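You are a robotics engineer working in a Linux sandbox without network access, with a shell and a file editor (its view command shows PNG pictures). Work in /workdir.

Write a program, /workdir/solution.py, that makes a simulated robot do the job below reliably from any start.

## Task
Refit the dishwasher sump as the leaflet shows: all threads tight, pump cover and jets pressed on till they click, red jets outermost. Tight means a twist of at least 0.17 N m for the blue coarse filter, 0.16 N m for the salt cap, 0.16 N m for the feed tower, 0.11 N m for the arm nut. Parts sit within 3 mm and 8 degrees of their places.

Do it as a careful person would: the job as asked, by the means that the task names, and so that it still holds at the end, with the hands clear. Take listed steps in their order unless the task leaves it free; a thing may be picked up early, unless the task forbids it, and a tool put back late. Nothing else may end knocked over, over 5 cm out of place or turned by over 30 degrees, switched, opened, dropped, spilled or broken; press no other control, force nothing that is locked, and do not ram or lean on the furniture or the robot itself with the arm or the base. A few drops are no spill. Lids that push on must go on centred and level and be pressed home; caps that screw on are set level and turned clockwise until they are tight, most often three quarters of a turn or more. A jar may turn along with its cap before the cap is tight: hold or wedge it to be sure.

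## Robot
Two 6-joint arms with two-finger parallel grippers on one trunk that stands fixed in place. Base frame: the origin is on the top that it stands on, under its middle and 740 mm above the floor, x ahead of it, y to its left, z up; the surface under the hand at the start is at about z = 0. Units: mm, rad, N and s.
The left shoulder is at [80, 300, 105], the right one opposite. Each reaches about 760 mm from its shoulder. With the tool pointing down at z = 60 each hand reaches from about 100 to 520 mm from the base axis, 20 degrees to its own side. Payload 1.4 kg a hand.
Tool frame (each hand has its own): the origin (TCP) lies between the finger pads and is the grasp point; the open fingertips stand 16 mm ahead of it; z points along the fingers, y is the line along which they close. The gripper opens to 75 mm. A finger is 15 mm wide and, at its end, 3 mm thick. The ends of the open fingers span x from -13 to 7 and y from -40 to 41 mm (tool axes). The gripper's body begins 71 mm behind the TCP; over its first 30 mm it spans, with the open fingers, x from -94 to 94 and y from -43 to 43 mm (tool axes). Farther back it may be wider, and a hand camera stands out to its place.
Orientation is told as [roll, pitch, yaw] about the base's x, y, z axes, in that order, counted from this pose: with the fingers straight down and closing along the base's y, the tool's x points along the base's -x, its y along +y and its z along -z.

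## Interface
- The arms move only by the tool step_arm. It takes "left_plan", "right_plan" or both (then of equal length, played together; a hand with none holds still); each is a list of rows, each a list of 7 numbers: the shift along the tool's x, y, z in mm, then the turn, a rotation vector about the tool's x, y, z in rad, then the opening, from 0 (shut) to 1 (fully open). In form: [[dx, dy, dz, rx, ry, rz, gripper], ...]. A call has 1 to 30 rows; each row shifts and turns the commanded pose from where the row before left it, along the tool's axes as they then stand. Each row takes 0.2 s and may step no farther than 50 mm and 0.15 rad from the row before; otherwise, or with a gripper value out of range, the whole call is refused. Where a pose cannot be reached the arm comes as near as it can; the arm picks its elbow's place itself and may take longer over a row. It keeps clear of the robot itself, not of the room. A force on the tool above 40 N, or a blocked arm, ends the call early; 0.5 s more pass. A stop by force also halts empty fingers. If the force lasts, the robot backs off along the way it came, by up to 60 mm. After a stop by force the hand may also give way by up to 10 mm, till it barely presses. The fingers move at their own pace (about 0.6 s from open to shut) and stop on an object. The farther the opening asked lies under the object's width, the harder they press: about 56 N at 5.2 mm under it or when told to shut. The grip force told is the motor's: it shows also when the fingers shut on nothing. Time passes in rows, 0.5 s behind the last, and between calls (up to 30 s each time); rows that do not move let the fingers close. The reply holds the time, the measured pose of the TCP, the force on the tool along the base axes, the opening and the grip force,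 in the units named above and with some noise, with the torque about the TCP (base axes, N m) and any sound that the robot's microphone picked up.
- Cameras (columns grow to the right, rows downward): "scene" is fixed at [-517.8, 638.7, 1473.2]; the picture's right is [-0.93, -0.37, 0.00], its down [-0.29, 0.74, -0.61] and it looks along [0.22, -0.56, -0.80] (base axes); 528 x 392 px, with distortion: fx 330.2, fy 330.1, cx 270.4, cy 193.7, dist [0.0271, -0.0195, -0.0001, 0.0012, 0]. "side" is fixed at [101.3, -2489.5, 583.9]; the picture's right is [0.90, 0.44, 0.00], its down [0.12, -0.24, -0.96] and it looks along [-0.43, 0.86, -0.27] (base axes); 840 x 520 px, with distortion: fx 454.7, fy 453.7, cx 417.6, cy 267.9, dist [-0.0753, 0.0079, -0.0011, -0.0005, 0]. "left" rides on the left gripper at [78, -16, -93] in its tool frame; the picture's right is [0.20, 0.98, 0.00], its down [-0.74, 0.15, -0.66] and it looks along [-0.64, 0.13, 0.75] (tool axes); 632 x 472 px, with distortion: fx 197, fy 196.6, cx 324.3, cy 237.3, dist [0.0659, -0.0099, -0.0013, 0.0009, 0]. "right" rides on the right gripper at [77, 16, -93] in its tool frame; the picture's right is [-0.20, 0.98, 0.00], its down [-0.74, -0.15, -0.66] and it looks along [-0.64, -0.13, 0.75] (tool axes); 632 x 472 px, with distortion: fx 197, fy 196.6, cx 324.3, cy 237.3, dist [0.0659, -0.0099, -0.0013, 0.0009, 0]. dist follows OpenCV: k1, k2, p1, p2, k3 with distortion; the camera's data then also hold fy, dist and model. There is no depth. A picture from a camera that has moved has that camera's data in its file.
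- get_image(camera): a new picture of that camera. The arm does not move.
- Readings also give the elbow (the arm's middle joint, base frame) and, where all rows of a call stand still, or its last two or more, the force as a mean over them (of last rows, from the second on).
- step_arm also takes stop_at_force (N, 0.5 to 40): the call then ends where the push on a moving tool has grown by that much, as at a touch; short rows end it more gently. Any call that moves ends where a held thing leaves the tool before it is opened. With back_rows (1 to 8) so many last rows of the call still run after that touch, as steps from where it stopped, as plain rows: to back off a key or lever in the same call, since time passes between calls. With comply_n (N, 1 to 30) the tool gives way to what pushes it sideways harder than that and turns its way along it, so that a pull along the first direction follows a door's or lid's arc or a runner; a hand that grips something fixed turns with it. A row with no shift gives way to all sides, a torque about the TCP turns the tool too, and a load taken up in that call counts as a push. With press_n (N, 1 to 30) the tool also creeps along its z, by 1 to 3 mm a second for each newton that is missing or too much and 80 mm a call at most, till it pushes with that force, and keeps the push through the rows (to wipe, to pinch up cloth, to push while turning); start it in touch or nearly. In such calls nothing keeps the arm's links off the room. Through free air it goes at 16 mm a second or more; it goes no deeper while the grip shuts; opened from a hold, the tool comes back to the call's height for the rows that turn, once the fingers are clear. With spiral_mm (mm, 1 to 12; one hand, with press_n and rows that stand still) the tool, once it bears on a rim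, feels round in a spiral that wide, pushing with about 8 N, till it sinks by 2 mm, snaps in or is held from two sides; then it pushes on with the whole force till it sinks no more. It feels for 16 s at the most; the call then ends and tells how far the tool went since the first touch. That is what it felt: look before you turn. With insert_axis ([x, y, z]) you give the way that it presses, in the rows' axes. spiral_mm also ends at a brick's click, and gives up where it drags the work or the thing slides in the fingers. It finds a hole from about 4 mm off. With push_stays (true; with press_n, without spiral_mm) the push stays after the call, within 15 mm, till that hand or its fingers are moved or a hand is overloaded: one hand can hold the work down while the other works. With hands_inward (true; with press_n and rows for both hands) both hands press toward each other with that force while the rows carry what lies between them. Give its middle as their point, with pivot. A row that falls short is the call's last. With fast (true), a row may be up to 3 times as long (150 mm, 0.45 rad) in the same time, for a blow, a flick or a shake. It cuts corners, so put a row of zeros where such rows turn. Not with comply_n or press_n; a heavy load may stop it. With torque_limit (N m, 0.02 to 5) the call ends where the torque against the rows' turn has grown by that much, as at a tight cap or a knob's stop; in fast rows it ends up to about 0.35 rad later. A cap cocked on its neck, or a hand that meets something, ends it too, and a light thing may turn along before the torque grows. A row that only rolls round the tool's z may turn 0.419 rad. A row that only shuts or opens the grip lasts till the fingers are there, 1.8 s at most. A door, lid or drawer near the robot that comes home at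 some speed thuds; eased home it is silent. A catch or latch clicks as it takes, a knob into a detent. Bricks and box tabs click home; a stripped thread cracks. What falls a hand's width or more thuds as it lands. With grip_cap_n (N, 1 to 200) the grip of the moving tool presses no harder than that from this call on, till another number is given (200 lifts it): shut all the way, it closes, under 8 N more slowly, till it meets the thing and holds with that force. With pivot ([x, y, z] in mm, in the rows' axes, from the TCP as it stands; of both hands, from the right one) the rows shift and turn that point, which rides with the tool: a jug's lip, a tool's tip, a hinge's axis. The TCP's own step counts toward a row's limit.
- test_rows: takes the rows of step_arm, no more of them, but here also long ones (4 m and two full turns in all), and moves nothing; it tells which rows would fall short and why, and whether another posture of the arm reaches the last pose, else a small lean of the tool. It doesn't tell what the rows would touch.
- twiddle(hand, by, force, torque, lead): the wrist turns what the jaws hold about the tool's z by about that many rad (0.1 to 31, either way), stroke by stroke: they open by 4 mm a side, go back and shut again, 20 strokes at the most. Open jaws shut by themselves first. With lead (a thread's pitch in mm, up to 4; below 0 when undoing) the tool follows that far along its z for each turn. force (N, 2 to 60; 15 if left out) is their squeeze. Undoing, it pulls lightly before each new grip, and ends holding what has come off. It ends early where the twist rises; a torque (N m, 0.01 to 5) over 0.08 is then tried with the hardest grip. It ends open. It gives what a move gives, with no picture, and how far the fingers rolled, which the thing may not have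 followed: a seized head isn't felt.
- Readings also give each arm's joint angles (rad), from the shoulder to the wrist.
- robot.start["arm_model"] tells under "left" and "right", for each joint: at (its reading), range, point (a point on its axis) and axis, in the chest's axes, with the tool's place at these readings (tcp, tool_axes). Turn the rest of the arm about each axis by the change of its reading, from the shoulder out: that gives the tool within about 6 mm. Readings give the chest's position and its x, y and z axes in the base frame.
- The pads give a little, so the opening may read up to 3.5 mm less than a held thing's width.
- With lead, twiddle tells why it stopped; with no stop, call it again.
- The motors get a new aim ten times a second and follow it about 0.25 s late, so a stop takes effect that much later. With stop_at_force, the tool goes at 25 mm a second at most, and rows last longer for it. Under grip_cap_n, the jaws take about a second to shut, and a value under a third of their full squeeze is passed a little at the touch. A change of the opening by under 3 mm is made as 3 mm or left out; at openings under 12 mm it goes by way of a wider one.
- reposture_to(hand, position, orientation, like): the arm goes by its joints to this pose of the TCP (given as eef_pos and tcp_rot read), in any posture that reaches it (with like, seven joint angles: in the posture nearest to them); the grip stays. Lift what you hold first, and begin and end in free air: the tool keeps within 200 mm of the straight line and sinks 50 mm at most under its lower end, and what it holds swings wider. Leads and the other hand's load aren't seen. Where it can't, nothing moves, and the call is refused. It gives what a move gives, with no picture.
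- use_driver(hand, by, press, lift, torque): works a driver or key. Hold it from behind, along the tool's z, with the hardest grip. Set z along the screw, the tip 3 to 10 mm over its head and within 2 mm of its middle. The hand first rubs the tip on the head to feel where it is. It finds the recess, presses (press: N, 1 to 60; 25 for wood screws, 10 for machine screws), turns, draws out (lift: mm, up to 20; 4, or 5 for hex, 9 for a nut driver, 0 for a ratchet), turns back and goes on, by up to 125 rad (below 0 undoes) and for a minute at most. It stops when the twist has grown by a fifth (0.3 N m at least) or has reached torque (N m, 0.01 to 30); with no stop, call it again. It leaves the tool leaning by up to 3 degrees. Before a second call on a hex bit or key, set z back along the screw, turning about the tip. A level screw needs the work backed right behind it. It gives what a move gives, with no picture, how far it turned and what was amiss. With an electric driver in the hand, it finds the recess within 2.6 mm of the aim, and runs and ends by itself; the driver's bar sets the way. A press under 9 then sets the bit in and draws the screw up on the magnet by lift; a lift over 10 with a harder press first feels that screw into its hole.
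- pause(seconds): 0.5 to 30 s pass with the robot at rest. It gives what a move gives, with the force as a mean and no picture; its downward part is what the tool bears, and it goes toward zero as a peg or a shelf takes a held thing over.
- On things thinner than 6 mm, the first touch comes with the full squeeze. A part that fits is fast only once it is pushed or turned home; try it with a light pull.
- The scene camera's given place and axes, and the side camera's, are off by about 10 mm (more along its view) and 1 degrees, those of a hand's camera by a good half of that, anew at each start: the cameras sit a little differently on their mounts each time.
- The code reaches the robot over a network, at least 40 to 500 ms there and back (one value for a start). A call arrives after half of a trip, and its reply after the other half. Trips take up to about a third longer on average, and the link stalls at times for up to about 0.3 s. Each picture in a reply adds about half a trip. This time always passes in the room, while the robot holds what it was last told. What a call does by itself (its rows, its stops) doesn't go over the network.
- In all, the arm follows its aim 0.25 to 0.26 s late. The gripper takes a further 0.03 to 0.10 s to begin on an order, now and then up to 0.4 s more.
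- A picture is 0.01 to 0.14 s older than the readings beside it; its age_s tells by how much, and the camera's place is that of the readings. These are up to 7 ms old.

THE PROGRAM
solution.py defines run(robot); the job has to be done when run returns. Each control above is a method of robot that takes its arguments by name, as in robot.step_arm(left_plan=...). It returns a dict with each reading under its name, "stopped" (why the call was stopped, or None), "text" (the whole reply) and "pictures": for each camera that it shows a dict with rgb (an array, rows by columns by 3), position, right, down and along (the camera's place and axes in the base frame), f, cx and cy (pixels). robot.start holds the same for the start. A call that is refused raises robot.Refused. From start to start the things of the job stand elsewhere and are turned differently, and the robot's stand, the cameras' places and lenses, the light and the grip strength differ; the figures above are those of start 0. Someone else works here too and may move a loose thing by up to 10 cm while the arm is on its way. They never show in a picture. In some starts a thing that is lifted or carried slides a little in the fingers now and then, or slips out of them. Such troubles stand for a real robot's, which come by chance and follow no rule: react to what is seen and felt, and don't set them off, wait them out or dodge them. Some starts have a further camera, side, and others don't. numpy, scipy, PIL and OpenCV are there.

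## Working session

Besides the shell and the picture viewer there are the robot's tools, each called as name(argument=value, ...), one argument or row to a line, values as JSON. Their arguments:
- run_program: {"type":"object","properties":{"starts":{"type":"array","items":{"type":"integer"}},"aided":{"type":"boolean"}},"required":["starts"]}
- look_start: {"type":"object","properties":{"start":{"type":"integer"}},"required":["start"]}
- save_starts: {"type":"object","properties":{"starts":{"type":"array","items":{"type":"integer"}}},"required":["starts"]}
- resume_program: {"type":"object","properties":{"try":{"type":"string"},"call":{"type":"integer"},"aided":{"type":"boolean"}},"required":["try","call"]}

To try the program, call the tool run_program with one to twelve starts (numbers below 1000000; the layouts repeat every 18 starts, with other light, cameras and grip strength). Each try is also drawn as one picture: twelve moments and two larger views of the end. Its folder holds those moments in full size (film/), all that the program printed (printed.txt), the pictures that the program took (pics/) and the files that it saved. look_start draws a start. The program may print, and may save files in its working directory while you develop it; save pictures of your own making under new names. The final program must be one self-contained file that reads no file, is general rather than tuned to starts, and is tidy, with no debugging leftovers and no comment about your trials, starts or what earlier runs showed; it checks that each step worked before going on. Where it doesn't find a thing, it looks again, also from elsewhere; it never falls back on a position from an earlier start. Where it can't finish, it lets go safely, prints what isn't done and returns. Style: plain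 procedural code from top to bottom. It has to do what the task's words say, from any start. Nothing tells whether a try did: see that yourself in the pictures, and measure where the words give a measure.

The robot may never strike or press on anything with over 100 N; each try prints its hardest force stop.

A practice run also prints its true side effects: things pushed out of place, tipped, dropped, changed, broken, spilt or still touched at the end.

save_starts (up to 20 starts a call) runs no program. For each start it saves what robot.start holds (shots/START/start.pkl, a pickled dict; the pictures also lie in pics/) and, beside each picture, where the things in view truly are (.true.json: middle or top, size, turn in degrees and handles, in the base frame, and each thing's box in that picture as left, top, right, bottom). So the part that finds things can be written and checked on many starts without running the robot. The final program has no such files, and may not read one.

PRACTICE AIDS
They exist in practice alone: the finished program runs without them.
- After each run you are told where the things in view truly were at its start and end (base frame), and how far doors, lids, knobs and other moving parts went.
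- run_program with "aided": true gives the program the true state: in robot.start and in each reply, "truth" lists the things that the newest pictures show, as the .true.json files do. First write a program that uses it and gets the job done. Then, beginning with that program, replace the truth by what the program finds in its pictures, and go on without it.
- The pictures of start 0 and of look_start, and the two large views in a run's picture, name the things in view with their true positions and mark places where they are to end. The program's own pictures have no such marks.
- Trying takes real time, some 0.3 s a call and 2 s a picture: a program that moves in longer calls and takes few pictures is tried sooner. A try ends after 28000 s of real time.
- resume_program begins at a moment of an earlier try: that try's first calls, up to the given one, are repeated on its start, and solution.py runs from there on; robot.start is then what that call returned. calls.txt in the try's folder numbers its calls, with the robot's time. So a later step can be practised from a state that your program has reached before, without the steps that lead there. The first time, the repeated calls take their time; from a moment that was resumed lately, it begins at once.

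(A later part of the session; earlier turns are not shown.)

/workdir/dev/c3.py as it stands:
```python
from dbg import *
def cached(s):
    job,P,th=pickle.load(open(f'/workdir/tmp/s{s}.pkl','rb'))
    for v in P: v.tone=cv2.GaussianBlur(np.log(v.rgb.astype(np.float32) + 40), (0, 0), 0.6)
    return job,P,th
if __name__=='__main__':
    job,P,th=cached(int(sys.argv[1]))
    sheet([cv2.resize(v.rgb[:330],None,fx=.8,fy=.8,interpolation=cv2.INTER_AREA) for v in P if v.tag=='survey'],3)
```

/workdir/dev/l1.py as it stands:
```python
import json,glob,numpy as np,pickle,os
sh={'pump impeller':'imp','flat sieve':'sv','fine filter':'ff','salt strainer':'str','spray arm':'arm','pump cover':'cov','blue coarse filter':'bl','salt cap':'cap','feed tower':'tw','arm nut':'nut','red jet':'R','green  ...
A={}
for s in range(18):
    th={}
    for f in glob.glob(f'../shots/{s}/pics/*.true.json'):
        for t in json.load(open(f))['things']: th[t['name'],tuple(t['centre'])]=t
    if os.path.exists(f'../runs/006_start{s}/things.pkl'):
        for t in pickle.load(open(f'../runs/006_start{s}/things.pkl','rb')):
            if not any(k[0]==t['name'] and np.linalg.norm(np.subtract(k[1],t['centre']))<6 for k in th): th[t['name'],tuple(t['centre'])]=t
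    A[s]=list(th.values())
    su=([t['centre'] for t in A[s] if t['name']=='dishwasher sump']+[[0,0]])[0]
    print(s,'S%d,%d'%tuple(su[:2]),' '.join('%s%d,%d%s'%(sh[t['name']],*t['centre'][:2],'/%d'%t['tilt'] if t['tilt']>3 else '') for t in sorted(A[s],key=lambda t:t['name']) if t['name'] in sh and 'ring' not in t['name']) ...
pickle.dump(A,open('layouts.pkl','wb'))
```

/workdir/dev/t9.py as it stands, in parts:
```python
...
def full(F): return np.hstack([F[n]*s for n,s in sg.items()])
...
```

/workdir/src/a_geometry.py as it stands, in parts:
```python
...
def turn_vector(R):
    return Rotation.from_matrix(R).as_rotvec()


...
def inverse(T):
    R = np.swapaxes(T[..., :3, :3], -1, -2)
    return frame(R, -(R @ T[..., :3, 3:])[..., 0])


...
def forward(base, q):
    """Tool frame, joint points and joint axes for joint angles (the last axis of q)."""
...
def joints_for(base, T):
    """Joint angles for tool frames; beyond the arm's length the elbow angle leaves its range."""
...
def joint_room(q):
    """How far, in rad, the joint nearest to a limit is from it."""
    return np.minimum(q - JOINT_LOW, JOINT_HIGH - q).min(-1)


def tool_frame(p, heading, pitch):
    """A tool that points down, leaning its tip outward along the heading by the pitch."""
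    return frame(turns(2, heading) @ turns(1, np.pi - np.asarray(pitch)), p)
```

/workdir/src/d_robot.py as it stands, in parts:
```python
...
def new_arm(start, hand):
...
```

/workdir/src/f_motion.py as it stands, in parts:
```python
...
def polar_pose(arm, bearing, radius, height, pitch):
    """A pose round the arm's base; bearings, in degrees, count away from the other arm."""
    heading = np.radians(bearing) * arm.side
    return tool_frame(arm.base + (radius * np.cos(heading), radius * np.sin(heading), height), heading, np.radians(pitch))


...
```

```bash
cd /workdir; cat src/h_planning.py; cat dev/p0.py dev/g2.py dev/dbg.py
```

```text
from g_finding import *

# ---------------------------------------------------------------- choosing grasps and ways

# Points of the pads, in the tool frame, that a part's axis may pass through.
DEEP, TIP, CORNER = (-1.4, 0, 5), (1, 0, 11), (3.2, 0, 12.3)
TIP_CORNERS = np.array([(7.5, 0, 15.5), (-5, 0, 15.5)])
# Where a part is taken: half width, height of the lowest fingertip, place along the part, pad, greatest lean, cost.
GRIPS = {
    "sieve": [(29.8, 4.5, 0, TIP, 50, 0)],
    "strainer": [(18.2, 15.2, 0, TIP, 60, 0), (18.2, 6, 0, TIP, 180, .2)],
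    "impeller": [(7, 15, 0, TIP, 115, 0)],
    "fine filter": [(23.1, 22, 0, DEEP, 180, 0), (23.1, 29, 0, TIP, 70, .2)],
    "pump cover": [(25.7, 10, 0, DEEP, 180, 0), (25.7, 19, 0, TIP, 60, .3)],
    "salt cap": [(26.5, 9, 0, DEEP, 180, 0), (26.5, 17, 0, TIP, 60, .3)],
    "coarse filter": [(25.2, 41, 0, TIP, 180, 0)],
    "tower": [(17.1, 50, 0, DEEP, 135, 0)],
    "ring": [(16.2, 1.3, 0, CORNER, 50, 0)],
    "spray arm": [(23.1, 3, 0, TIP, 50, 0)] + [(16.3, 3, x, TIP, 50, .8) for x in (-45, 45)]
                 + [(13.7, 3, x, TIP, 50, 2) for x in (-96, 96)],
    "nut": [(15.3, 5, 0, TIP, 180, 0)],
    "jet": [(7.9, 3, 0, TIP, 180, 0), (7.9, 4.5, 0, CORNER, 180, .3)],
}
SPINS = frame(turns(2, np.arange(24) * np.pi / 12))
BARRED = 1e3
# A part's place on the sump, the height of its foot there, that of the rim that it has to find,
# the height at which it comes to bear, and the twist that tightens it.
SEATS = {
    "sieve": (FILTER_SEAT, PLATE_TOP, 49.6, PLATE_TOP, 0), "strainer": (SALT_SEAT, PLATE_TOP, 47.8, PLATE_TOP, 0),
    "impeller": (PUMP_SEAT, PLATE_TOP, 52.5, PLATE_TOP, 0), "fine filter": (FILTER_SEAT, PLATE_TOP, 50.5, PLATE_TOP, 0),
    "pump cover": (PUMP_SEAT, PLATE_TOP, 61.8, 40, 0), "salt cap": (SALT_SEAT, 35, 59.7, 44, 0.16),
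    "coarse filter": (FILTER_SEAT, 37, 76.8, 44, 0.17), "tower": (TOWER_SEAT, 35, 47.5, 44, 0.16),
    "ring": (TOWER_SEAT, 97.2, 138.8, 97.2, 0), "spray arm": (TOWER_SEAT, 106, 138.8, 106, 0),
    "nut": (TOWER_SEAT, 124.4, 138.8, 133, 0.11),
}


def part_of(job, kind):
    return next(part for part in job.parts if part.kind == kind)


def seat_of(job, part):
    """Where a part belongs, going by what it sits on."""
    if part.kind == "jet":
        T = apply(part_of(job, "spray arm").T, (part.nipple, 0, 15.7))
        return Record(T=frame(p=T), rim=T[2] + 8.8, bearing=T[2] + 4, twist=0)
    at, foot, rim, bearing, twist = SEATS[part.kind]
    centre = apply(part_of(job, "tower").T, 100 * UP) if foot > 90 else apply(job.sump, (*at, 0))
    return Record(T=frame(p=(*centre[:2], foot)), rim=rim, bearing=bearing, twist=twist)


def grasps_of(part):
    """The ways to hold a part: the tool's frame in the part's, the width and a cost."""
    grasps = []
    for half, tip, along, pad, most, cost in GRIPS[part.kind]:
        for lean in np.radians([a for a in np.arange(-175, 181, 5) if abs(a) <= most and (abs(a) < 70 or a % 10 == 0)]):
            height = tip + max(3.5, ((TIP_CORNERS - pad) @ (np.sin(lean), 0, np.cos(lean))).max())
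            G = tool_frame((along, 0, height), 0, lean)
            grasps.append(Record(T=shifted(G, -G[:3, :3] @ pad), width=2 * half, cost=cost))
    return grasps


def backed_off(T, distance):
    """Tool poses drawn back, half upward and half along the fingers."""
    return shifted(T, distance * unit(UP - T[..., :3, 2]))


def surroundings(job, arm, without=None):
    """Everything that a hand has to keep clear of."""
    other = true_pose(next(a for a in job.arms.values() if a is not arm))
    return fixtures(job) + bodies(job, without) + [([box((-110, -60, -230), (110, 60, 20))], other)]


def strain(arm, T):
    """The cost of tool poses for the arm's limits."""
    room = ease(arm, T)
    return np.where(room > 0.05, 2 * np.clip(1 - room / 0.35, 0, 1) ** 2, BARRED)


def pose_costs(job, arm, part, T, width, raised):
    """The cost of tool poses at a part, and of the raised ones from which they are reached."""
    costs = np.where(T[..., 2, 2] < 0.2, 0., BARRED)
    balls, radii = hand_balls(arm, width)
    free = costs < BARRED
    costs[free] = np.where((T[free][:, 2, :3] @ balls.T + T[free][:, 2, 3:] - radii).min(1) > 0.5, 0, BARRED)
    for poses in (T, raised):
        free = costs < BARRED
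        costs[free] = np.maximum(costs[free], strain(arm, poses[free]))
    free = costs < BARRED
    if free.any():
        room = clearance(apply(T[free], balls), radii, surroundings(job, arm, part))
        wrist = np.abs(joints_to(arm, T[free])[:, 4:])
        costs[free] += np.where(room > 0.5, 1.5 * np.clip(1 - room / 3.5, 0, 1) ** 2, BARRED) + 0.1 * (wrist ** 2).sum(1)
    return costs


def level_spun(part, T):
    """A part's poses with all the turns about its axis that look alike."""
    if part.kind == "spray arm":
        return T[..., None, :, :] @ SPINS[::12]
    axis = T[..., :3, 2]
    side = unit(np.cross(UP, axis) + 1e-3 * EY)
    side = unit(side - axis * (side * axis).sum(-1, keepdims=True))
    return frame(np.stack([np.cross(side, axis), side, axis], -1), T[..., :3, 3])[..., None, :, :] @ SPINS


def resting_costs(job, arm, part, places, G, width):
    """Tool poses and costs for taking or leaving a part at places with grasps G, at the best turn for each."""
    T = level_spun(part, places)[:, None] @ G[None, :, None]
    costs = pose_costs(job, arm, part, T, width, backed_off(T, 40))
    best = costs.argmin(-1)
    return np.take_along_axis(T, best[..., None, None, None], 2)[:, :, 0], costs.min(-1)


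def seat_costs(job, arm, part, G, width):
    """For each grasp: the part's pose on its seat at the best turn, the cost, and the range of turn round it."""
    seat = seat_of(job, part)
    poses = seat.T @ SPINS
    T = poses[None] @ G[:, None]
    costs = pose_costs(job, arm, part, T, width, shifted(T, (seat.rim + 14 - seat.T[2, 3]) * UP))
    costs += 0.6 * (np.arccos(-G[:, None, 2, 2].clip(-1, 1)) / 0.9) ** 2
    if part.kind == "spray arm":
        costs += 1.5 * np.abs(poses[:, 0, 0]) ** 0.5
    span = np.zeros(costs.shape)
    if seat.twist:
        for k in range(1, 5):
            span += (span == k - 1) & (np.maximum(np.roll(costs, k, 1), np.roll(costs, -k, 1)) < np.minimum(costs + 1.5, BARRED))
        costs += np.array([BARRED, 4, 1.2, 0.3, 0])[span.astype(int)]
    best = costs.argmin(1)
    return poses[best], costs.min(1), span[np.arange(len(G)), best] * np.pi / 12


def free_places(job, part):
    """Resting poses on level ground, clear of other things, where a part can be put down to be taken anew."""
    spots = np.array([(x, y, 0) for x in range(170, 480, 20) for y in range(-520, 641, 20)], float)
    reach = 20 if part.kind == "spray arm" else min(part.size, 40) + 8
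    ring = reach * np.vstack([0 * UP, SPINS[::3, :3, 0]])
    under = ground(job, spots[:, None] + ring)
    spots[:, 2] = under[:, 0]
    obstacles = fixtures(job) + bodies(job, part)
    spots = spots[(np.ptp(under, axis=1) == 0) & (under[:, 0] <= BOARD_TOP)]
    spots = spots[clearance(spots[:, None] + 2 * ring * (1, 1, 0) + 14 * UP, 0, obstacles, floor=False) > 2]
    chosen = [spots[norm(spots - apply(part.T, part.middle)).argmin()]]
    while len(chosen) < 14:
        chosen.append(spots[norm(spots[:, None] - chosen).min(1).argmax()])
    tilts = [t for t in part.tilts if t < 3 and t <= angle_between(part.T[:3, 2], UP) + 0.3]
    Rs = np.vstack([SPINS[:12 if part.kind == "spray arm" else 1, :3, :3] if t == 0 else SPINS[::2, :3, :3] @ turns(1, t)
                    for t in tilts])
    places = rested(job, part, frame(Rs, np.array(chosen)[:, None] - Rs @ part.middle).reshape(-1, 4, 4))
    outlines = apply(places, np.vstack([part.outline[::5], part.skin]))
    level = np.ptp(ground(job, outlines[:, None] + 8 * SPINS[::6, None, :3, 0]), axis=(1, 2)) == 0
    return places[level & (clearance(outlines + 12 * UP, 0, obstacles, floor=False) > 8)]


def plan(job, part, gap):
    """The first move of the cheapest way to bring a part to its seat, putting it down in between where needed."""
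    grasps, arms = grasps_of(part), list(job.arms.values())
    G, widths = np.array([g.T for g in grasps]), np.array([g.width for g in grasps])
    own = np.array([g.cost for g in grasps]) + 2.5

    def at(places, spare):
        poses, costs = np.zeros((len(places), 2, len(G), 4, 4)), np.zeros((len(places), 2, len(G)))
        for k, arm in enumerate(arms):
            for width in set(widths):
                same = widths == width
                poses[:, k, same], costs[:, k, same] = resting_costs(job, arm, part, places, G[same], min(width + 2 * spare, 75))
        return poses, costs

    (picks,), (pick_costs,) = at(part.T[None], gap)
    for k, T in part.failed:
        pick_costs[k] += 2 * np.exp(-norm((picks[k] - T)[:, :3, :3].reshape(-1, 9)) ** 2 / 0.1)
    onward = np.array([seat_costs(job, arm, part, G, widths.max() + 7)[1] for arm in arms])
    targets = np.full(onward.shape, -1)
    if (pick_costs + own + onward).min() > 6.5:
        places = free_places(job, part)
        costs = at(places, 7)[1] + 0.5 * (places[:, 2, 2] < 0.9)[:, None, None]
        costs += norm(places[:, :3, 3] - part.T[:3, 3])[:, None, None] / 1000
        direct = onward
        for _ in range(4 * bool(len(places))):
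            through = costs + (costs + own + onward).min((1, 2))[:, None, None]
            targets, onward = np.where(through.min(0) < direct, through.argmin(0), -1), np.minimum(through.min(0), direct)
    total = pick_costs + own + onward
    k, g = np.unravel_index(total.argmin(), total.shape)
    if total[k, g] < BARRED:
        return Record(arm=arms[k], hand=k, pick=picks[k, g], width=widths[g], opening=min(widths[g] + 2 * gap, 75),
                      place=places[targets[k, g]] if targets[k, g] >= 0 else None, cost=total[k, g], G=G[g])


def look_poses(job, arm, part, point):
    """Two tool poses from which the hand's camera sees a place well and from different sides, and their cost."""
    bearing = np.arctan2(*(point - arm.base)[1::-1])
    roll, pitch, x, z = [a.ravel() for a in np.meshgrid(np.radians([-100, -70, -35, 0, 35, 70, 100]), np.radians(range(-25, 66, 15)),
                                                        (5, 45, 90), (55, 85, 125, 180))]
    T = tool_frame(point, bearing + roll, pitch)
    T = shifted(T, -T[:, :3, 0] * x[:, None] - T[:, :3, 2] * z[:, None])
    sight = (T @ arm.mount)[:, :3, 3] - point
    costs = strain(arm, T) + abs(norm(sight) - 130 - part.size) / 70 + 3 * (unit(sight)[:, 2] - 0.88) ** 2 + 0.15 * roll ** 2
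    balls, radii = hand_balls(arm, 75)
    free = np.flatnonzero(costs < BARRED)
    free = free[clearance(apply(T[free], balls), radii, surroundings(job, arm) + [([stud(60, -20, 25)], frame(p=point))]) > 15]
    around, blockers = point + 12 * np.array([EX, -EX, EY, -EY, 0 * UP]), fixtures(job) + bodies(job, part)
    free = free[np.argsort(costs[free])[:60]]
    for i in free:
        costs[i] += 3 * np.mean(~unhidden(around, point + sight[i], blockers))
    if not len(free):
        return [], BARRED
    first = free[costs[free].argmin()]
    apart = norm(unit(sight[free]) - unit(sight[first]))
    second = free[(costs[free] + 8 * (0.35 - apart).clip(0) + 0.3 * abs(roll[free] - roll[first])).argmin()]
    return [T[first], T[second]], costs[first] + costs[second]


def way_to(job, arm, T):
    """Joint readings along a short way to a pose that keeps the hand, and what it holds, clear of everything."""
    goal, t = joints_to(arm, T), np.linspace(0, 1, 21)[1:, None]
    bumps = np.array([(0, -lift, fold, lift * level - fold * level, 0, 0)
                      for lift in (0, .07, .15, .25, .4, .6) for fold in (0, .2, .45) for level in (0, 1)])
    paths = []
    for wait in (0, 0.2):
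        share = np.clip((t - wait) / (1 - 2 * wait), 0, 1)
        paths += list(arm.q + share * (goal - arm.q) + bumps[:, None] * np.minimum(1, 5 * np.minimum(t, 1 - t)))
    paths = np.array(paths)
    paths = paths.clip(np.minimum(JOINT_LOW + 0.04, goal), np.maximum(JOINT_HIGH - 0.04, goal))
    poses = true_pose(arm, paths)
    balls, radii = hand_balls(arm, max(arm.opening, arm.width))
    if arm.load is not None:
        load = apply(arm.held, np.vstack([arm.load.outline[::4], arm.load.skin]))
        balls, radii = np.vstack([balls, load]), np.r_[radii, np.zeros(len(load))]
    room = clearance(apply(poses, balls), radii, surroundings(job, arm, arm.load))
    start = clearance(apply(true_pose(arm), balls)[None], radii, surroundings(job, arm, arm.load))[0]
    wanted = np.minimum(20, np.minimum(start + 60 * t[:, 0], room[:, -1:] + 60 * (1 - t[:, 0])))
    length = norm(np.diff(poses[..., :3, 3], axis=1, prepend=np.broadcast_to(true_pose(arm)[:3, 3], (len(paths), 1, 3)))).sum(1)
    costs = length / 100 + ((wanted - room).clip(0) ** 2).max(1) / 15 + (-self_clearance(arm, paths, poses)).clip(0).max(1) / 4
    return paths[costs.argmin()]
from g2 import *
# poses of all parts per layout, from close views
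out={}
for s in (1,2,4,5,6,7,11,12,13,14,16,17):
    job,P,V,th=prep(s); used=[]
    for part in job.parts:
        ts=[t for t in th if t['name']==TN.get(part.name,part.name) and not any(norm(t['centre']-u)<8 for u in used)]
        if not ts: print(s,part.name,'none'); continue
        t=ts[0]; used.append(t['centre'])
        if t['tilt']==0: part.T=frame(turns(2,np.radians(t['yaw'])),[*t['centre'][:2],t['foot_top_z'][0]]); continue
        v=min([v for v in P if v.tag==t['name']],key=lambda v:norm(v.tool[:3,3]-t['centre']))
        F=seek(job,[v],part,t['centre'],50,fits=12); T=F[0].T
        if part.kind=='fine filter' and t['tilt']>80 and T[1,2]<0: T=T@frame(turns(0,np.pi),(0,0,41.8))
        part.T=shifted(T,t['centre']-apply(T,part.middle)); print(s,part.name,t['tilt'],round(np.degrees(angle_between(T[:3,2],UP))),T[:3,2].round(2))
    out[s]=job
pickle.dump(out,open('../tmp/jobs.pkl','wb'))
from c3 import *
from g_finding import *
TN={'flat sieve':'flat sieve','salt strainer':'salt strainer','impeller':'pump impeller','coarse filter':'blue coarse filter','bearing ring':'yellow bearing ring'}
def prep(s):
    job,P,th=cached(s)
    for v in P: v.arm=job.arms[v.hand]
    V=[v for v in P if v.tag=='survey']
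    for a in job.arms.values(): learn_grey(job,a,V)
    job.parts=[new_part(*p) for p in PARTS]
    return job,P,V,th
if __name__=='__main__':
  for s in map(int,sys.argv[1:]):
    job,P,V,th=prep(s); t0=time.time()
    for part in job.parts[:12]+job.parts[13:14]:
        F=seek(job,V,part); ts=[t for t in th if t['name']==TN.get(part.name,part.name)]
        err=lambda f:min((norm((apply(f.T,part.middle)-t['centre'])[:2]),t['tilt']) for t in ts)
        good=[f for f in F if err(f)[0]<15]; bad=[f for f in F if err(f)[0]>=15]
        d=lambda f:'%.2f %s e%.0f t%.0f/%d'%(f.score,f.detail,err(f)[0],np.degrees(angle_between(f.T[:3,2],UP)),err(f)[1])
        print(s,part.name.ljust(14),d(good[0]) if good else 'NONE',' | ',d(bad[0]) if bad else '', '<<<' if not good or (bad and bad[0].score>good[0].score) else '')
    print('time',time.time()-t0)
import sys; sys.path.insert(0,'/workdir/src')
from f_motion import *
import pickle,time,os
np.set_printoptions(precision=1,suppress=True,linewidth=200)
class Spy:
    """wraps robot: logs every call to log.txt"""
    def __init__(s,robot): s.r=robot; s.start=robot.start; s.Refused=robot.Refused; s.n=0; s.truth={}; s.note_truth(robot.start); s.f=open('log.txt','w'); s.pics=0; s.t=robot.start.get('t',0)
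    def note_truth(s,r):
        for t in r.get('truth') or []:
            if 'tilt' in t and t['size'][0]<300: s.truth[t['name']+(str(round(t['centre'][0]/15))+','+str(round(t['centre'][1]/15)) if 'jet' in t['name'] else '')]=t
    def say(s,*a): print(*a,file=s.f,flush=True)
    def __getattr__(s,m):
        def f(**k):
            r=getattr(s.r,m)(**k); s.n+=1; s.note_truth(r); s.t=r.get('t',s.t)
            if m=='get_image': s.pics+=1
            else:
                ex=[l for l in r['text'].split('\n') if not l.startswith(('t:','left_','right_','chest','left joints','right joints','head'))]
                if ex: s.say('  !',s.n,'t',s.t,' | '.join(ex))
            return r
        return f
def overlay(view,items,P,size,n=300):
    eye=view.T[:3,3]; d=np.asarray(P,float)-eye; D=norm(d); d/=D
    u=unit(np.cross(d,UP)); w=np.cross(d,u); gg=(np.mgrid[0:n,0:n]-n/2)*size/n
    uv=project(view,P+gg[1][...,None]*u+gg[0][...,None]*w).astype(np.float32)
    im=cv2.remap(view.rgb,uv[...,0],uv[...,1],cv2.INTER_CUBIC)
    for k,(s,T) in enumerate(items):
        for q in apply(T,visible_edges(view,s,T,[o for j,o in enumerate(items) if j!=k])[0])-eye:
            if q@d>10: cv2.circle(im,tuple(((np.array([q@u,q@w])/(q@d)*D*n/size+n/2)*16).astype(int).clip(-99999,99999).tolist()),13,(255,0,255),-1,cv2.LINE_AA,4)
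    return im
def sheet(ims,cols,name='/workdir/tmp/a.png',labels=None):
    H=max(i.shape[0] for i in ims);W=max(i.shape[1] for i in ims); o=np.zeros(((len(ims)+cols-1)//cols*H,cols*W,3),np.uint8)
    for k,i in enumerate(ims):
        i=np.ascontiguousarray(i).copy()
        if labels: cv2.putText(i,str(labels[k]),(4,14),0,0.45,(0,0,0),3); cv2.putText(i,str(labels[k]),(4,14),0,0.45,(255,255,0),1)
        o[k//cols*H:k//cols*H+i.shape[0],k%cols*W:k%cols*W+i.shape[1]]=i
    cv2.imwrite(name,o[...,::-1])
```

```bash
cd /workdir; cat dev/exp1.py; cat solution.py; cd dev; python l1.py
```

```text
from dbg import *
NAMES={'sieve':'flat sieve','strainer':'salt strainer','impeller':'pump impeller','fine filter':'fine filter','pump cover':'pump cover','salt cap':'salt cap','coarse filter':'blue coarse filter','tower':'feed tower','ring':'yellow bearing ring','spray arm':'spray arm','nut':'arm nut'}
# radius, tip floor, pad z, seat xy, final foot z, rim z, hand
SPEC={'sieve':(29.7,4.5,11,FILTER_SEAT,34.8,49.6,'left'),'strainer':(18.1,15.5,11,SALT_SEAT,34.8,47.8,'right'),'impeller':(7,15,11,PUMP_SEAT,34.8,52.5,'right'),
 'fine filter':(22.8,22,5,FILTER_SEAT,34.8,50.5,'left'),'pump cover':(25.4,10,5,PUMP_SEAT,34.8,61.8,'right'),'salt cap':(26,8,5,SALT_SEAT,34.8,59.7,'right'),
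 'coarse filter':(24.8,37,9,FILTER_SEAT,36,76.8,'left'),'tower':(15.2,36,5,TOWER_SEAT,34.8,47.5,'left'),'ring':(16.1,1.5,11,TOWER_SEAT,97.1,138.8,'left'),
 'spray arm':(23.1,2.5,9,TOWER_SEAT,106,138.8,'right'),'nut':(15,3,9,TOWER_SEAT,124.2,138.8,'left'),'jet':(7.7,2,11,None,0,0,'right')}
def grasp(kind,g):
    r,tip,pz=SPEC[kind][:3]; pad=np.array([1-(11-pz)*.4,0,pz]); down=np.array([np.sin(g),0,np.cos(g)])
    h=tip+max((np.array(c)-pad)@down for c in ((7.5,0,15.5),(-5,0,15.5)))
    G=tool_frame((0,0,h),0,g); return shifted(G,-G[:3,:3]@pad)
def begin(robot):
    spy=Spy(robot)
    if robot.start['t']==0:
        job=Record(robot=spy,parts=[],arms={h:new_arm(robot.start,h) for h in ('left','right')}); survey(job)
        su=spy.truth['dishwasher sump']['centre']; job.offset=job.sump[:3,3]-[su[0],su[1],0]
        for k,t in spy.truth.items():
            kind='jet' if 'jet' in k else ([a for a,b in NAMES.items() if b==k]+[None])[0]
            if kind: job.parts.append(Record(name=kind,kind=kind,shape=SHAPES[kind],T=frame(turns(2,np.radians(t['yaw'])),np.array([*t['centre'][:2],t['foot_top_z'][0]])+job.offset)))
        keep(job)
    else:
        job=pickle.load(open(open('/workdir/tmp/resume.txt').read().split()[0],'rb')); job.robot=spy; spy.n=int(open('/workdir/tmp/resume.txt').read().split()[1])
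    job.ims=[]; job.labels=[]
    return job
def keep(job):
    d=dict(job.__dict__); d['n']=job.robot.n; d.pop('robot'); d.pop('ims',0); pickle.dump(Record(**d),open(f'job{job.robot.n}.pkl','wb')); job.robot.say('KEEP',job.robot.n)
def snap(job,view,part,label,T=None):
    T=part.T if T is None else T
    job.ims.append(overlay(view,[(part.shape,T),(SUMP,job.sump)],apply(T,(0,0,outline_points(part.shape)[:,2].max()/2)),max(70,2.6*solid_size(part.shape[0])))); job.labels.append(label); sheet(job.ims,5,'sheet.png',job.labels)
def rel(job,T,goal): return np.r_[T[:3,3]-goal[:3,3]].round(1),round(np.degrees(angle_between(T[:3,2],goal[:3,2])),1)
def hub(arm,T,z=230):
    d=T[:3,3]-arm.base; return polar_pose(arm,np.degrees(np.arctan2(d[1],d[0]))*arm.side,280,z,25)
def choose(job,arm,part,goal,rise,stroke=0):
    best=None; psi=np.arange(36)*np.pi/18; Z=frame(turns(2,psi))
    for g in np.radians(np.arange(0,61,5)):
        G=grasp(part.kind,g); A=part.T@(Z[[0,18]] if part.kind=='spray arm' else Z)@G; B=goal@Z@G
        P,rad=hand_balls(arm,min(75,2*SPEC[part.kind][0]+14)); ob=fixtures(job)+bodies(job,part)
        def m(T,up,soft):
            return np.minimum(np.minimum(ease(arm,T),ease(arm,shifted(T,up*UP))),.3)-.03*np.abs(joints_to(arm,T)[:,4:]).sum(1)+np.minimum(clearance(apply(T,P),rad,ob)-1,0)*.1
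        a=m(A,40,0); b=m(B,rise,0)
        if stroke: b=np.minimum(b,np.minimum(np.roll(b,stroke),np.roll(b,-stroke)))
        v=min(a.max(),b.max())-.1*g
        if best is None or v>best[0]: best=(v,g,G,A[a.argmax()],B[b.argmax()],a.max(),b.max())
    job.robot.say(part.name,'pitch',round(np.degrees(best[1])),np.round(best[5:],2).tolist()); return best[2:5]
def inhand(job,arm,part,view,sp=2.):
    T0=view.tool@arm.held; f=fit([view],part.shape,T0,[sp,sp,sp,.05,.05,.05],reaches=(6,3)); arm.held=inverse(view.tool)@f.T; return f
def pick(job,part,goal,rim,stroke=0,hand=None,force=200):
    say=job.robot.say; arm=job.arms[hand or SPEC[part.kind][6]]; r=SPEC[part.kind][0]
    G,A,B=choose(job,arm,part,goal,rim-goal[2,3]+8,stroke); arm.opening=75
    follow(job,arm,[joints_to(arm,T) for T in (hub(arm,true_pose(arm)),hub(arm,A),shifted(A,40*UP))])
    v=look(job,arm); f=fit([v],part.shape,part.T,[5,5,2,.01,.01,.05],bodies(job,part),shift=10,reaches=(5,3)); say(' look',rel(job,f.T,part.T),round(f.score,2))
    A=shifted(A,f.T[:3,3]-part.T[:3,3]); part.T=f.T; arm.opening=min(75,2*r+14)
    glide(job,arm,A,10); settle(job,arm,A,np.zeros(3),1.5,2); say(' at',difference(true_pose(arm),A)[:3],arm.force)
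    held0=inverse(true_pose(arm))@part.T
    set_grip(job,arm,0,force); say(' width',arm.width,2*r,arm.force); arm.held=held0; part.T=None
    glide(job,arm,shifted(A,40*UP)); v=look(job,arm); f=inhand(job,arm,part,v,3); say(' held',rel(job,arm.held,held0),round(f.score,2),'y',arm.held[1,3].round(1),arm.held[1,2].round(3),'F',arm.force); snap(job,v,part,part.name+' held',f.T)
    return arm,B@inverse(G)
def hover(job,arm,part,goal,rim):
    say=job.robot.say
    def tool(z):
        P=frame(goal[:3,:3],[*goal[:2,3],z]); T=P@inverse(frame(arm.held[:3,:3]@turns(2,spin),arm.held[:3,3])); return T
    yv=arm.held[:3,:3].T@EY; spin=np.arctan2(-yv[0],yv[1])
    T=tool(rim+8); follow(job,arm,[joints_to(arm,X) for X in (hub(arm,true_pose(arm)),hub(arm,T),shifted(T,12*UP)-0)][:2]+[joints_to(arm,T)])
    v=look(job,arm); h0=arm.held; f=inhand(job,arm,part,v); say(' hover',rel(job,f.T,goal),round(f.score,2),'slid',rel(job,arm.held,h0)); snap(job,v,part,part.name+' hover',f.T)
    T=tool(rim+4); glide(job,arm,T); settle(job,arm,T,arm.held[:3,3],1.,4); say(' settled',rel(job,true_pose(arm)@arm.held,goal))
def now(job,arm,goal): return rel(job,true_pose(arm)@arm.held,goal),arm.force,arm.torque.round(2).tolist(),arm.width
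def press(job,arm,n,rows=5,**k):
    return send(job,arm,[arm.aim]*rows,press_n=n,insert_axis=(true_pose(arm)[:3,:3].T@-UP).round(4).tolist(),**k)
def release(job,arm,part,goal):
    say=job.robot.say; T=true_pose(arm); part.T=T@arm.held; arm.held=None
    set_grip(job,arm,arm.width+10); glide(job,arm,shifted(T,25*UP)); arm.opening=75; X=true_pose(arm); follow(job,arm,[joints_to(arm,nudged(X,difference(hub(arm,X),X)*.25))]); v=look(job,arm)
    f=fit([v],part.shape,part.T,[3,3,3,.05,.05,.05],bodies(job,part)+[(SUMP,job.sump)],reaches=(6,3)); part.T=f.T; say(' left',rel(job,f.T,goal),round(f.score,2),job.robot.truth.get(NAMES.get(part.kind))); snap(job,v,part,part.name+' left')
def park(job,arm): follow(job,arm,[joints_to(arm,T) for T in (hub(arm,true_pose(arm)),polar_pose(arm,45,280,240,20))])
def goal_of(job,kind): s=SPEC[kind]; return shifted(job.sump,[*s[3],s[4]]),s[5]
def get(job,kind): return [p for p in job.parts if p.kind==kind][0]
KP=np.array([80,80,80,10,10,10.])
def push_offsets(arm,q,point,force,torque=np.zeros(3)):
    T,P,A=forward(arm.base,q); return (np.cross(A,apply(T,point)-P)@force/1000+A@torque)/KP
def lagtorque(arm):
    T,P,A=forward(arm.base,arm.q); J=np.c_[np.cross(A,apply(T,arm.held[:3,3])-P)/1000,A]
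    return np.linalg.solve(J,KP*(arm.aim-arm.q))
def resync(job,arm):
    pass
def strokes(job,arm,part,goal,n,half=40,step=10,down=5,force=200,stop=None):
    say=job.robot.say; c=goal[:3,3]
    T0=true_pose(arm); T0=swung(T0,apply(T0,arm.held[:3,3]),aligning((T0@arm.held)[:3,2],UP)); T0=shifted(T0,(c-apply(T0,arm.held[:3,3]))*(1,1,0)); a0=0; total=0; w=arm.width
    for k in range(n):
        for a in np.arange(a0-step,-half-1,-step):
            z=(true_pose(arm)@arm.held)[2,3]; T0=shifted(T0,UP*(z-(T0@arm.held)[2,3]))
            q=joints_to(arm,swung(T0,c,UP*np.radians(a))); q0=joints_to(arm,swung(T0,c,UP*np.radians(a+step)))
            aim=q+FRICTION_LAG*np.tanh((q-q0)/.005)+push_offsets(arm,q,arm.held[:3,3],-down*UP)
            r=send(job,arm,in_steps(arm,[arm.aim,aim],36)[1:]); total+=step
            d=np.degrees(turn_vector(true_pose(arm)[:3,:3]@T0[:3,:3].T)[2])
            tz=arm.torque[2]+np.cross(true_pose(arm)[:3,3]-c,arm.force)[2]/1000
            say('  ',total,'a',a,round(d,1),rel(job,true_pose(arm)@arm.held,goal)[0],'F',arm.force,'tz %.2f'%tz,'lag %.2f'%lagtorque(arm)[5],arm.width)
            if 'crack' in r['text'] or (stop and tz>stop): return
        T=swung(T0,c,UP*np.radians(-half)); follow(job,arm,[joints_to(arm,T)])
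        set_grip(job,arm,w+10)
        follow(job,arm,[joints_to(arm,swung(T0,c,UP*np.radians(a))) for a in np.arange(-half+10,half+1,10)]); a0=half
        set_grip(job,arm,0,force); say(' regrip',arm.width,arm.force)
def aimfor(arm,T,q0,force):
    q=joints_to(arm,T); return q+FRICTION_LAG*np.tanh((q-q0)/.005)+push_offsets(arm,q,arm.held[:3,3],force)
def truth(job,arm,part):
    job.robot.get_image(camera=arm.name); t=job.robot.truth.get(NAMES.get(part.kind),{}); s=job.robot.truth['dishwasher sump']; return [t.get(k) for k in('centre','yaw','tilt','foot_top_z')],s['centre'][:2],s['yaw']
def lower(job,arm,part,goal,seatz):
    say=job.robot.say
    T=true_pose(arm); P=T@arm.held; T=swung(T,P[:3,3],aligning(P[:3,2],UP)); T=shifted(T,(goal[:3,3]-P[:3,3])*(1,1,0))
    def at(z): return shifted(T,UP*(z-P[2,3]))
    z=lambda:(true_pose(arm)@arm.held)[2,3]
    for k in range(6):
        r=glide(job,arm,at(seatz-6),5,stop_at_force=4); say('  down',*now(job,arm,goal))
        if z()<seatz+2: break
        z0=z()
        for rad in (3,5,7):
            qs=[arm.q]; aims=[]
            for a in np.linspace(0,2*np.pi,9):
                X=shifted(at(z0),rad*np.array([np.cos(a),np.sin(a),0])); aims.append(joints_to(arm,X)+push_offsets(arm,arm.q,arm.held[:3,3],-5*UP))
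            aims.append(joints_to(arm,at(z0))+push_offsets(arm,arm.q,arm.held[:3,3],-5*UP))
            send(job,arm,np.array(aims)); say('  wiggle',rad,*now(job,arm,goal))
            if z()<z0-1.8: break
        else: break
def strokes(job,arm,part,goal,n,half=40,step=10,down=4,force=200,stop=None):
    say=job.robot.say; c=goal[:3,3]
    T0=true_pose(arm); T0=swung(T0,apply(T0,arm.held[:3,3]),aligning((T0@arm.held)[:3,2],UP)); T0=shifted(T0,(c-apply(T0,arm.held[:3,3]))*(1,1,0)); a0=0; total=0; w=arm.width
    say('  truth',*truth(job,arm,part))
    for k in range(n):
        for a in np.arange(a0-step,-half-1,-step):
            z=(true_pose(arm)@arm.held)[2,3]; T0=shifted(T0,UP*(z-(T0@arm.held)[2,3]))
            aim=aimfor(arm,swung(T0,c,UP*np.radians(a)),joints_to(arm,swung(T0,c,UP*np.radians(a+step))),-down*UP)
            r=send(job,arm,in_steps(arm,[arm.aim,aim],36)[1:]); total+=step
            d=np.degrees(turn_vector(true_pose(arm)[:3,:3]@T0[:3,:3].T)[2])
            tz=arm.torque[2]+np.cross(true_pose(arm)[:3,3]-c,arm.force)[2]/1000
            say('  ',total,'a',a,round(d,1),*rel(job,true_pose(arm)@arm.held,goal),'F',arm.force,'tz %.2f'%tz,'lag %.2f'%lagtorque(arm)[5],arm.width)
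            if 'crack' in r['text'] or (stop and tz>stop): say('  truth',*truth(job,arm,part)); return
        say('  truth',*truth(job,arm,part))
        send(job,arm,[joints_to(arm,swung(T0,c,UP*np.radians(-half)))])
        set_grip(job,arm,w+10)
        follow(job,arm,[joints_to(arm,swung(T0,c,UP*np.radians(a))) for a in np.arange(-half+10,half+1,10)]); a0=half
        set_grip(job,arm,0,force); say(' regrip',arm.width,arm.force)
def strokes(job,arm,part,goal,n,half=40,down=4,force=200,stop=None,after=12):
    say=job.robot.say; c=goal[:3,3]
    T0=true_pose(arm); T0=swung(T0,apply(T0,arm.held[:3,3]),aligning((T0@arm.held)[:3,2],UP)); T0=shifted(T0,(c-apply(T0,arm.held[:3,3]))*(1,1,0)); a=0; total=0; w=arm.width
    say('  truth',*truth(job,arm,part)); step=20; fine=0
    for k in range(n):
        tzs=[]
        while a-step>=-half:
            a-=step
            z=(true_pose(arm)@arm.held)[2,3]; T0=shifted(T0,UP*(z-(T0@arm.held)[2,3]))
            aim=aimfor(arm,swung(T0,c,UP*np.radians(a)),joints_to(arm,swung(T0,c,UP*np.radians(a+10))),-down*UP)
            r=send(job,arm,in_steps(arm,[arm.aim,aim],36)[1:]); total+=step
            d=np.degrees(turn_vector(true_pose(arm)[:3,:3]@T0[:3,:3].T)[2])
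            tz=arm.torque[2]+np.cross(true_pose(arm)[:3,3]-c,arm.force)[2]/1000; tzs.append(round(float(tz),2))
            if tz>.17 or fine:
                step=4; fine+=1
                say('  ',total,'a',a,round(d,1),*rel(job,true_pose(arm)@arm.held,goal),'F',arm.force,'tz %.2f'%tz,arm.width,truth(job,arm,part)[0][1])
            if 'crack' in r['text'] or (stop and tz>stop) or fine>after: say('  truth',*truth(job,arm,part)); send(job,arm,[arm.q]); return
        say('  ',total,tzs,*rel(job,true_pose(arm)@arm.held,goal),*truth(job,arm,part)[0][1:])
        send(job,arm,[joints_to(arm,swung(T0,c,UP*np.radians(a)))])
        set_grip(job,arm,w+10)
        follow(job,arm,[joints_to(arm,swung(T0,c,UP*np.radians(b))) for b in np.arange(a+10,half+1,10)]); a=half
        set_grip(job,arm,0,force)
import sys; sys.path.insert(0,'/workdir/dev')
from exp1 import *
def run(robot):
    job=begin(robot); say=job.robot.say
    tw=get(job,'tower'); tw.T=goal_of(job,'tower')[0]
    for kind,seat in (('ring',97.1),('spray arm',106),('nut',133)):
        part=get(job,kind); goal,rim=goal_of(job,kind)
        arm,goal=pick(job,part,goal,rim,stroke=4*(kind=='nut')); hover(job,arm,part,goal,rim); keep(job)
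        lower(job,arm,part,goal,seat); say(truth(job,arm,part))
        if kind=='nut': strokes(job,arm,part,goal,20,stop=.45)
        release(job,arm,part,goal); park(job,arm); keep(job)
0 S400,10 nut179,157 bl325,415 tw318,303/91 ff470,400 sv433,245 G449,-273 G324,-235 cov283,-309 imp161,-72 R482,-201 R529,-340/180 cap392,-378 str317,-173 arm246,10
1 S400,-40 nut195,244 bl322,345 tw335,194/91 ff475,325 sv433,195 G491,-470 G434,-440 cov222,-213 imp201,-411/27 R386,-218 R382,-426 cap455,-359 str343,-255 arm148,-7
2 S400,160 nut181,375 bl323,541 tw356,422/91 ff409,556 sv457,384 G461,-196 G306,-180 cov194,-142/15 imp172,42 R497,-106 R389,-16 cap442,-273/16 str301,-32 arm246,160
3 S400,60 nut280,345 bl488,473 tw347,349/91 ff355,427 sv457,352 G419,-218 G306,-320 cov188,-228/13 imp242,-329 R415,-136 R412,-368 cap479,-262 str362,-157 arm186,78
4 S400,60 nut152,355 bl292,372 tw464,452/87 ff354,471 sv433,295 G432,-329 G495,-369/90 cov227,-273 imp238,-107 R530,-158/134 R482,-253 cap322,-280 str375,-127 arm245,97
5 S400,160 nut162,392 bl377,517 tw532,716/91 ff515,441/24 sv341,406 G523,-206/134 G298,-76 cov272,-220 imp172,-58 R458,-14 R392,-139 cap426,-273/16 str343,-55 arm219,177
6 S400,60 nut223,247 bl420,446 tw327,281/91 ff330,525/90 sv433,295 G409,-182 G388,-411/90 cov273,-188 imp156,-79 R493,-130 R441,-342 cap296,-312 str343,-155 arm246,60
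7 S400,60 nut148,312 bl294,459 tw502,470/80 ff403,390 sv433,295 G401,-170 G298,-175 cov172,-84 imp162,85 R456,-105 R410,-378/134 cap479,-350 str399,-123 arm246,60
8 S400,-40 nut194,211 bl343,351 tw333,215 ff473,318 sv433,195 G485,-388 cov248,-25 imp154,20 R428,-210 R483,-324 cap326,-355 str373,-219 arm166,-316
9 S400,60 bl326,473 tw333,315 ff436,492/21 sv432,308 G348,-209 G411,-251 cov251,-193 imp171,58 R492,-158 R404,-298 cap507,-357/15 str348,-116 arm246,60
10 S0,0 nut182,459 bl462,396 tw343,475/91 ff327,572 sv445,534 G477,-269 G353,-252 cov279,-157 imp150,-11 R514,-42 R377,-209 cap437,-201 str313,-36 arm230,127
11 S400,10 nut251,356 bl332,401 tw418,417/91 ff438,355 sv433,245 G501,-372 G355,-245 cov229,-345 imp249,-175 R392,-170 R297,-272 cap360,-336 str343,-205 arm203,67/17
12 S400,160 nut170,335 bl301,487 tw333,415 ff358,622/90 sv433,395 G343,-143 G413,-86 cov218,-155 imp177,23 R451,-48 R313,-218 cap509,-234/24 str343,-55 arm246,160
13 S350,-40 nut125,241 bl356,295 tw265,385/80 ff417,393/20 sv383,195 G349,-261 G443,-287 cov117,-167 imp150,-410/26 R398,-230 R425,-443 cap295,-331 str286,-232 arm196,-40
14 S400,110 nut198,356/23 bl393,569/82 tw295,435/91 ff494,446 sv433,345 G396,-297 G532,-308/134 cov162,-203 imp177,9 R412,-86 R515,-233/90 cap424,-206 str479,-79 arm246,110
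15 S0,0 nut194,382 bl345,581/82 tw320,457/91 ff440,488 sv433,345 G400,-254 cov168,-132 R404,-102 R515,-117/90 cap409,-175 str350,-93 arm246,110
16 S400,260 nut176,508 bl403,705/82 tw331,593/91 ff521,641/18 sv433,495 G482,2 G407,-168 cov194,-74/16 imp203,-3/32 R521,49/90 R416,-101 cap344,-11 str450,64 arm217,317
17 S400,260 nut171,590 bl437,704/82 tw364,678/80 ff337,604 sv433,495 G404,-52 G515,-74 cov188,-79/13 imp252,22 R471,71 R427,-155 cap290,-105 str356,43 arm204,225/23
```

View /workdir/start0/pics/000_scene.png

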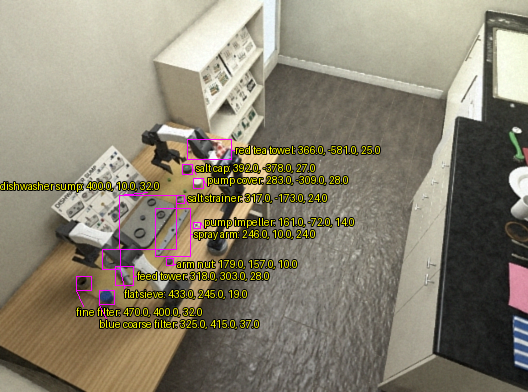

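```bash
cd /workdir; ls runs runs/013_start8 tmp | head -100; tail -30 runs/013_start8/log.txt; nproc; free -g
```

```text
runs:
002_start1
003_start0
004_start0
005_start0
006_start1
006_start11
006_start12
006_start13
006_start14
006_start16
006_start17
006_start2
006_start4
006_start5
006_start6
006_start7
007_start0
008_start8
009_start8
010_start8
011_start8
012_start8
013_start8

runs/013_start8:
calls.txt
film
film.png
job552.pkl
job565.pkl
job580.pkl
log.txt
pics
printed.txt
sheet.png
solution.py

tmp:
A.pkl
D.pkl
a.png
b.png
jobs.pkl
o.txt
o1.txt
o2.txt
ov_13_nut243.pkl
ov_16_ring495.pkl
ov_5_tower722.pkl
ov_7_nut315.pkl
resume.txt
s1.pkl
s11.pkl
s12.pkl
s13.pkl
s14.pkl
s16.pkl
s17.pkl
s2.pkl
s4.pkl
s5.pkl
s6.pkl
s7.pkl
  down (array([ 1.8, -0.4, 32.6]), np.float64(0.1)) [ 2.  -1.6  0.1] [0.05, 0.01, 0.02] 30.7
  wiggle 3 (array([ 0.7, -0.1, 17.1]), np.float64(0.8)) [ 2.3 -1.7 -0.2] [-0.01, -0.07, 0.07] 30.7
  ! 557 t 770.7 stopped in row 1 (left hand): the force on the tool changed by as much as was asked; the commanded pose now lies on the row's line, as far along as the tool got
  down (array([ 1.4, -1.2, 14.5]), np.float64(0.4)) [ 0.8 -2.3  1.4] [-0.03, -0.02, 0.01] 30.7
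  wiggle 3 (array([-0.2, -0.7,  0.5]), np.float64(0.3)) [ 3.7 -3.5  0.5] [-0.03, -0.03, -0.02] 30.7
  ! 559 t 774.5 stopped in row 1 (left hand): the force on the tool changed by as much as was asked; the commanded pose now lies on the row's line, as far along as the tool got
  down (array([ 0.6, -0.9,  0.3]), np.float64(0.2)) [-1.   1.3 -0.5] [0.0, 0.01, -0.03] 30.7
([[421.0, -40.0, 102.0], -131.0, 0, [97.0, 106.0]], [400.0, -40.0], -91.0)
 left (array([ 0.8, -1. , -0.5]), np.float64(0.6)) 0.77 {'name': 'yellow bearing ring', 'centre': [421.0, -40.0, 102.0], 'size': [32.0, 32.0, 9.0], 'yaw': -131.0, 'tilt': 0, 'foot_top_z': [97.0, 106.0]}
KEEP 565
spray arm pitch 0 [-0.83, -0.34]
  ! 566 t 787.5 right hand out of reach, approached as far as the arm can: row 22 (row 22: the arm would meet the robot's body; short by 8.0 mm and 0.052 rad)
 look (array([-0.9, -3.5,  3.1]), np.float64(0.2)) 0.66
  ! 568 t 789.0 right hand out of reach, approached as far as the arm can: row 1 (row 1: the arm would meet the robot's body; short by 12.0 mm and 0.035 rad)
  ! 569 t 789.8 right hand out of reach, approached as far as the arm can: row 1 (row 1: the arm would meet the robot's body; short by 8.0 mm and 0.017 rad)
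  ! 570 t 790.6 right hand out of reach, approached as far as the arm can: row 1 (row 1: the arm would meet the robot's body; short by 17.0 mm and 0.035 rad)
 at [13.9  2.9 43.4] [ 0.4 -0.2  0.3]
 width 0.0 46.2 [ 0.6 -0.3  0.2]
 held (array([-1.9, -1.9, -0.9]), np.float64(1.0)) 0.12 y 13.2 -0.054 F [ 0.5 -0.6  0.3]
  ! 574 t 799.6 right hand out of reach, approached as far as the arm can: row 29 (row 29: joint 4 at its end (1 is at the shoulder); short by 7.0 mm and 0.105 rad)
 hover (array([-115. ,  -46.7,   78.6]), np.float64(20.7)) 0.17 slid (array([ 1.5, -1.7,  0.4]), np.float64(1.4))
  ! 576 t 800.8 right hand out of reach, approached as far as the arm can: row 2 (row 2: joint 4 at its end (1 is at the shoulder); short by 5.0 mm and 0.052 rad)
  ! 577 t 801.8 right hand out of reach, approached as far as the arm can: row 2 (row 2: joint 4 at its end (1 is at the shoulder); short by 4.0 mm and 0.052 rad)
  ! 578 t 802.8 right hand out of reach, approached as far as the arm can: row 2 (row 2: joint 4 at its end (1 is at the shoulder); short by 4.0 mm and 0.052 rad)
  ! 579 t 803.7 right hand out of reach, approached as far as the arm can: row 2 (row 2: joint 4 at its end (1 is at the shoulder); short by 5.0 mm and 0.052 rad)
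  ! 580 t 804.5 right hand out of reach, approached as far as the arm can: row 1 (row 1: joint 4 at its end (1 is at the shoulder); short by 3.0 mm and 0.035 rad)
 settled (array([-89.9, -45.9,  62.7]), np.float64(17.9))
KEEP 580
  ! 581 t 805.5 right hand out of reach, approached as far as the arm can: row 2 (row 2: joint 4 at its end (1 is at the shoulder); short by 5.0 mm and 0.017 rad)
  down (array([-85.6, -45.3,  56.5]), np.float64(17.0)) [-2.5 -0.8 -1.6] [0.02, 0.03, 0.04] 0.0
2
               total        used        free      shared  buff/cache   available
Mem:               3           0           3           0           0           3
Swap:              0           0           0
```

```bash
cd /workdir; cat > dev/probe1.py <<'E'
from dbg import *
def run(robot):
    rng=np.random.default_rng(int(abs(robot.start['left_eef_pos'][0])*10)); out=[]; t0=time.time()
    arms={h:new_arm(robot.start,h) for h in ('left','right')}
    while len(out)<450 and time.time()-t0<300:
        arm=arms[('left','right')[len(out)%2]]
        if rng.random()<.65:
            b=rng.uniform(-80,80); r=rng.uniform(50,230)
            p=arm.base+(r*np.cos(np.radians(b)),r*np.sin(np.radians(b)),rng.uniform(8,110))
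        else: p=np.array([rng.uniform(90,260),arm.side*rng.uniform(-120,200),rng.uniform(8,130)])
        bear=np.arctan2(*(p-arm.base)[1::-1])
        T=tool_frame(p,bear+np.radians(rng.uniform(-180,180)),np.radians(rng.uniform(-45,75)))
        q=joints_for(arm.base,T)
        if joint_room(q)<0.03: continue
        mid=q.copy(); mid[1:4]=joints_for(arm.base,polar_pose(arm,0,280,200,15))[1:4]
        qs=np.vstack([np.linspace(arm.q,mid,9),np.linspace(mid,q,7)[1:]])
        P=forward(arm.base,qs)[0]; S=inverse(P[:-1])@P[1:]
        op=rng.choice([.4,.6,1.])
        rows=np.c_[S[:,:3,3],turn_vector(S[:,:3,:3]),np.full(len(S),op)]
        try: r=robot.test_rows(**{arm.name+'_plan':rows.round(5).tolist()})['text']
        except robot.Refused as e: r='REF '+str(e)
        out.append((arm.name,arm.base,q,op,r))
    pickle.dump(out,open('probe.pkl','wb')); print(len(out),time.time()-t0)
E
cat > solution.py <<'E'
import sys; sys.path.insert(0,'/workdir/dev')
from probe1 import run
E
```

```text
(no output)
```

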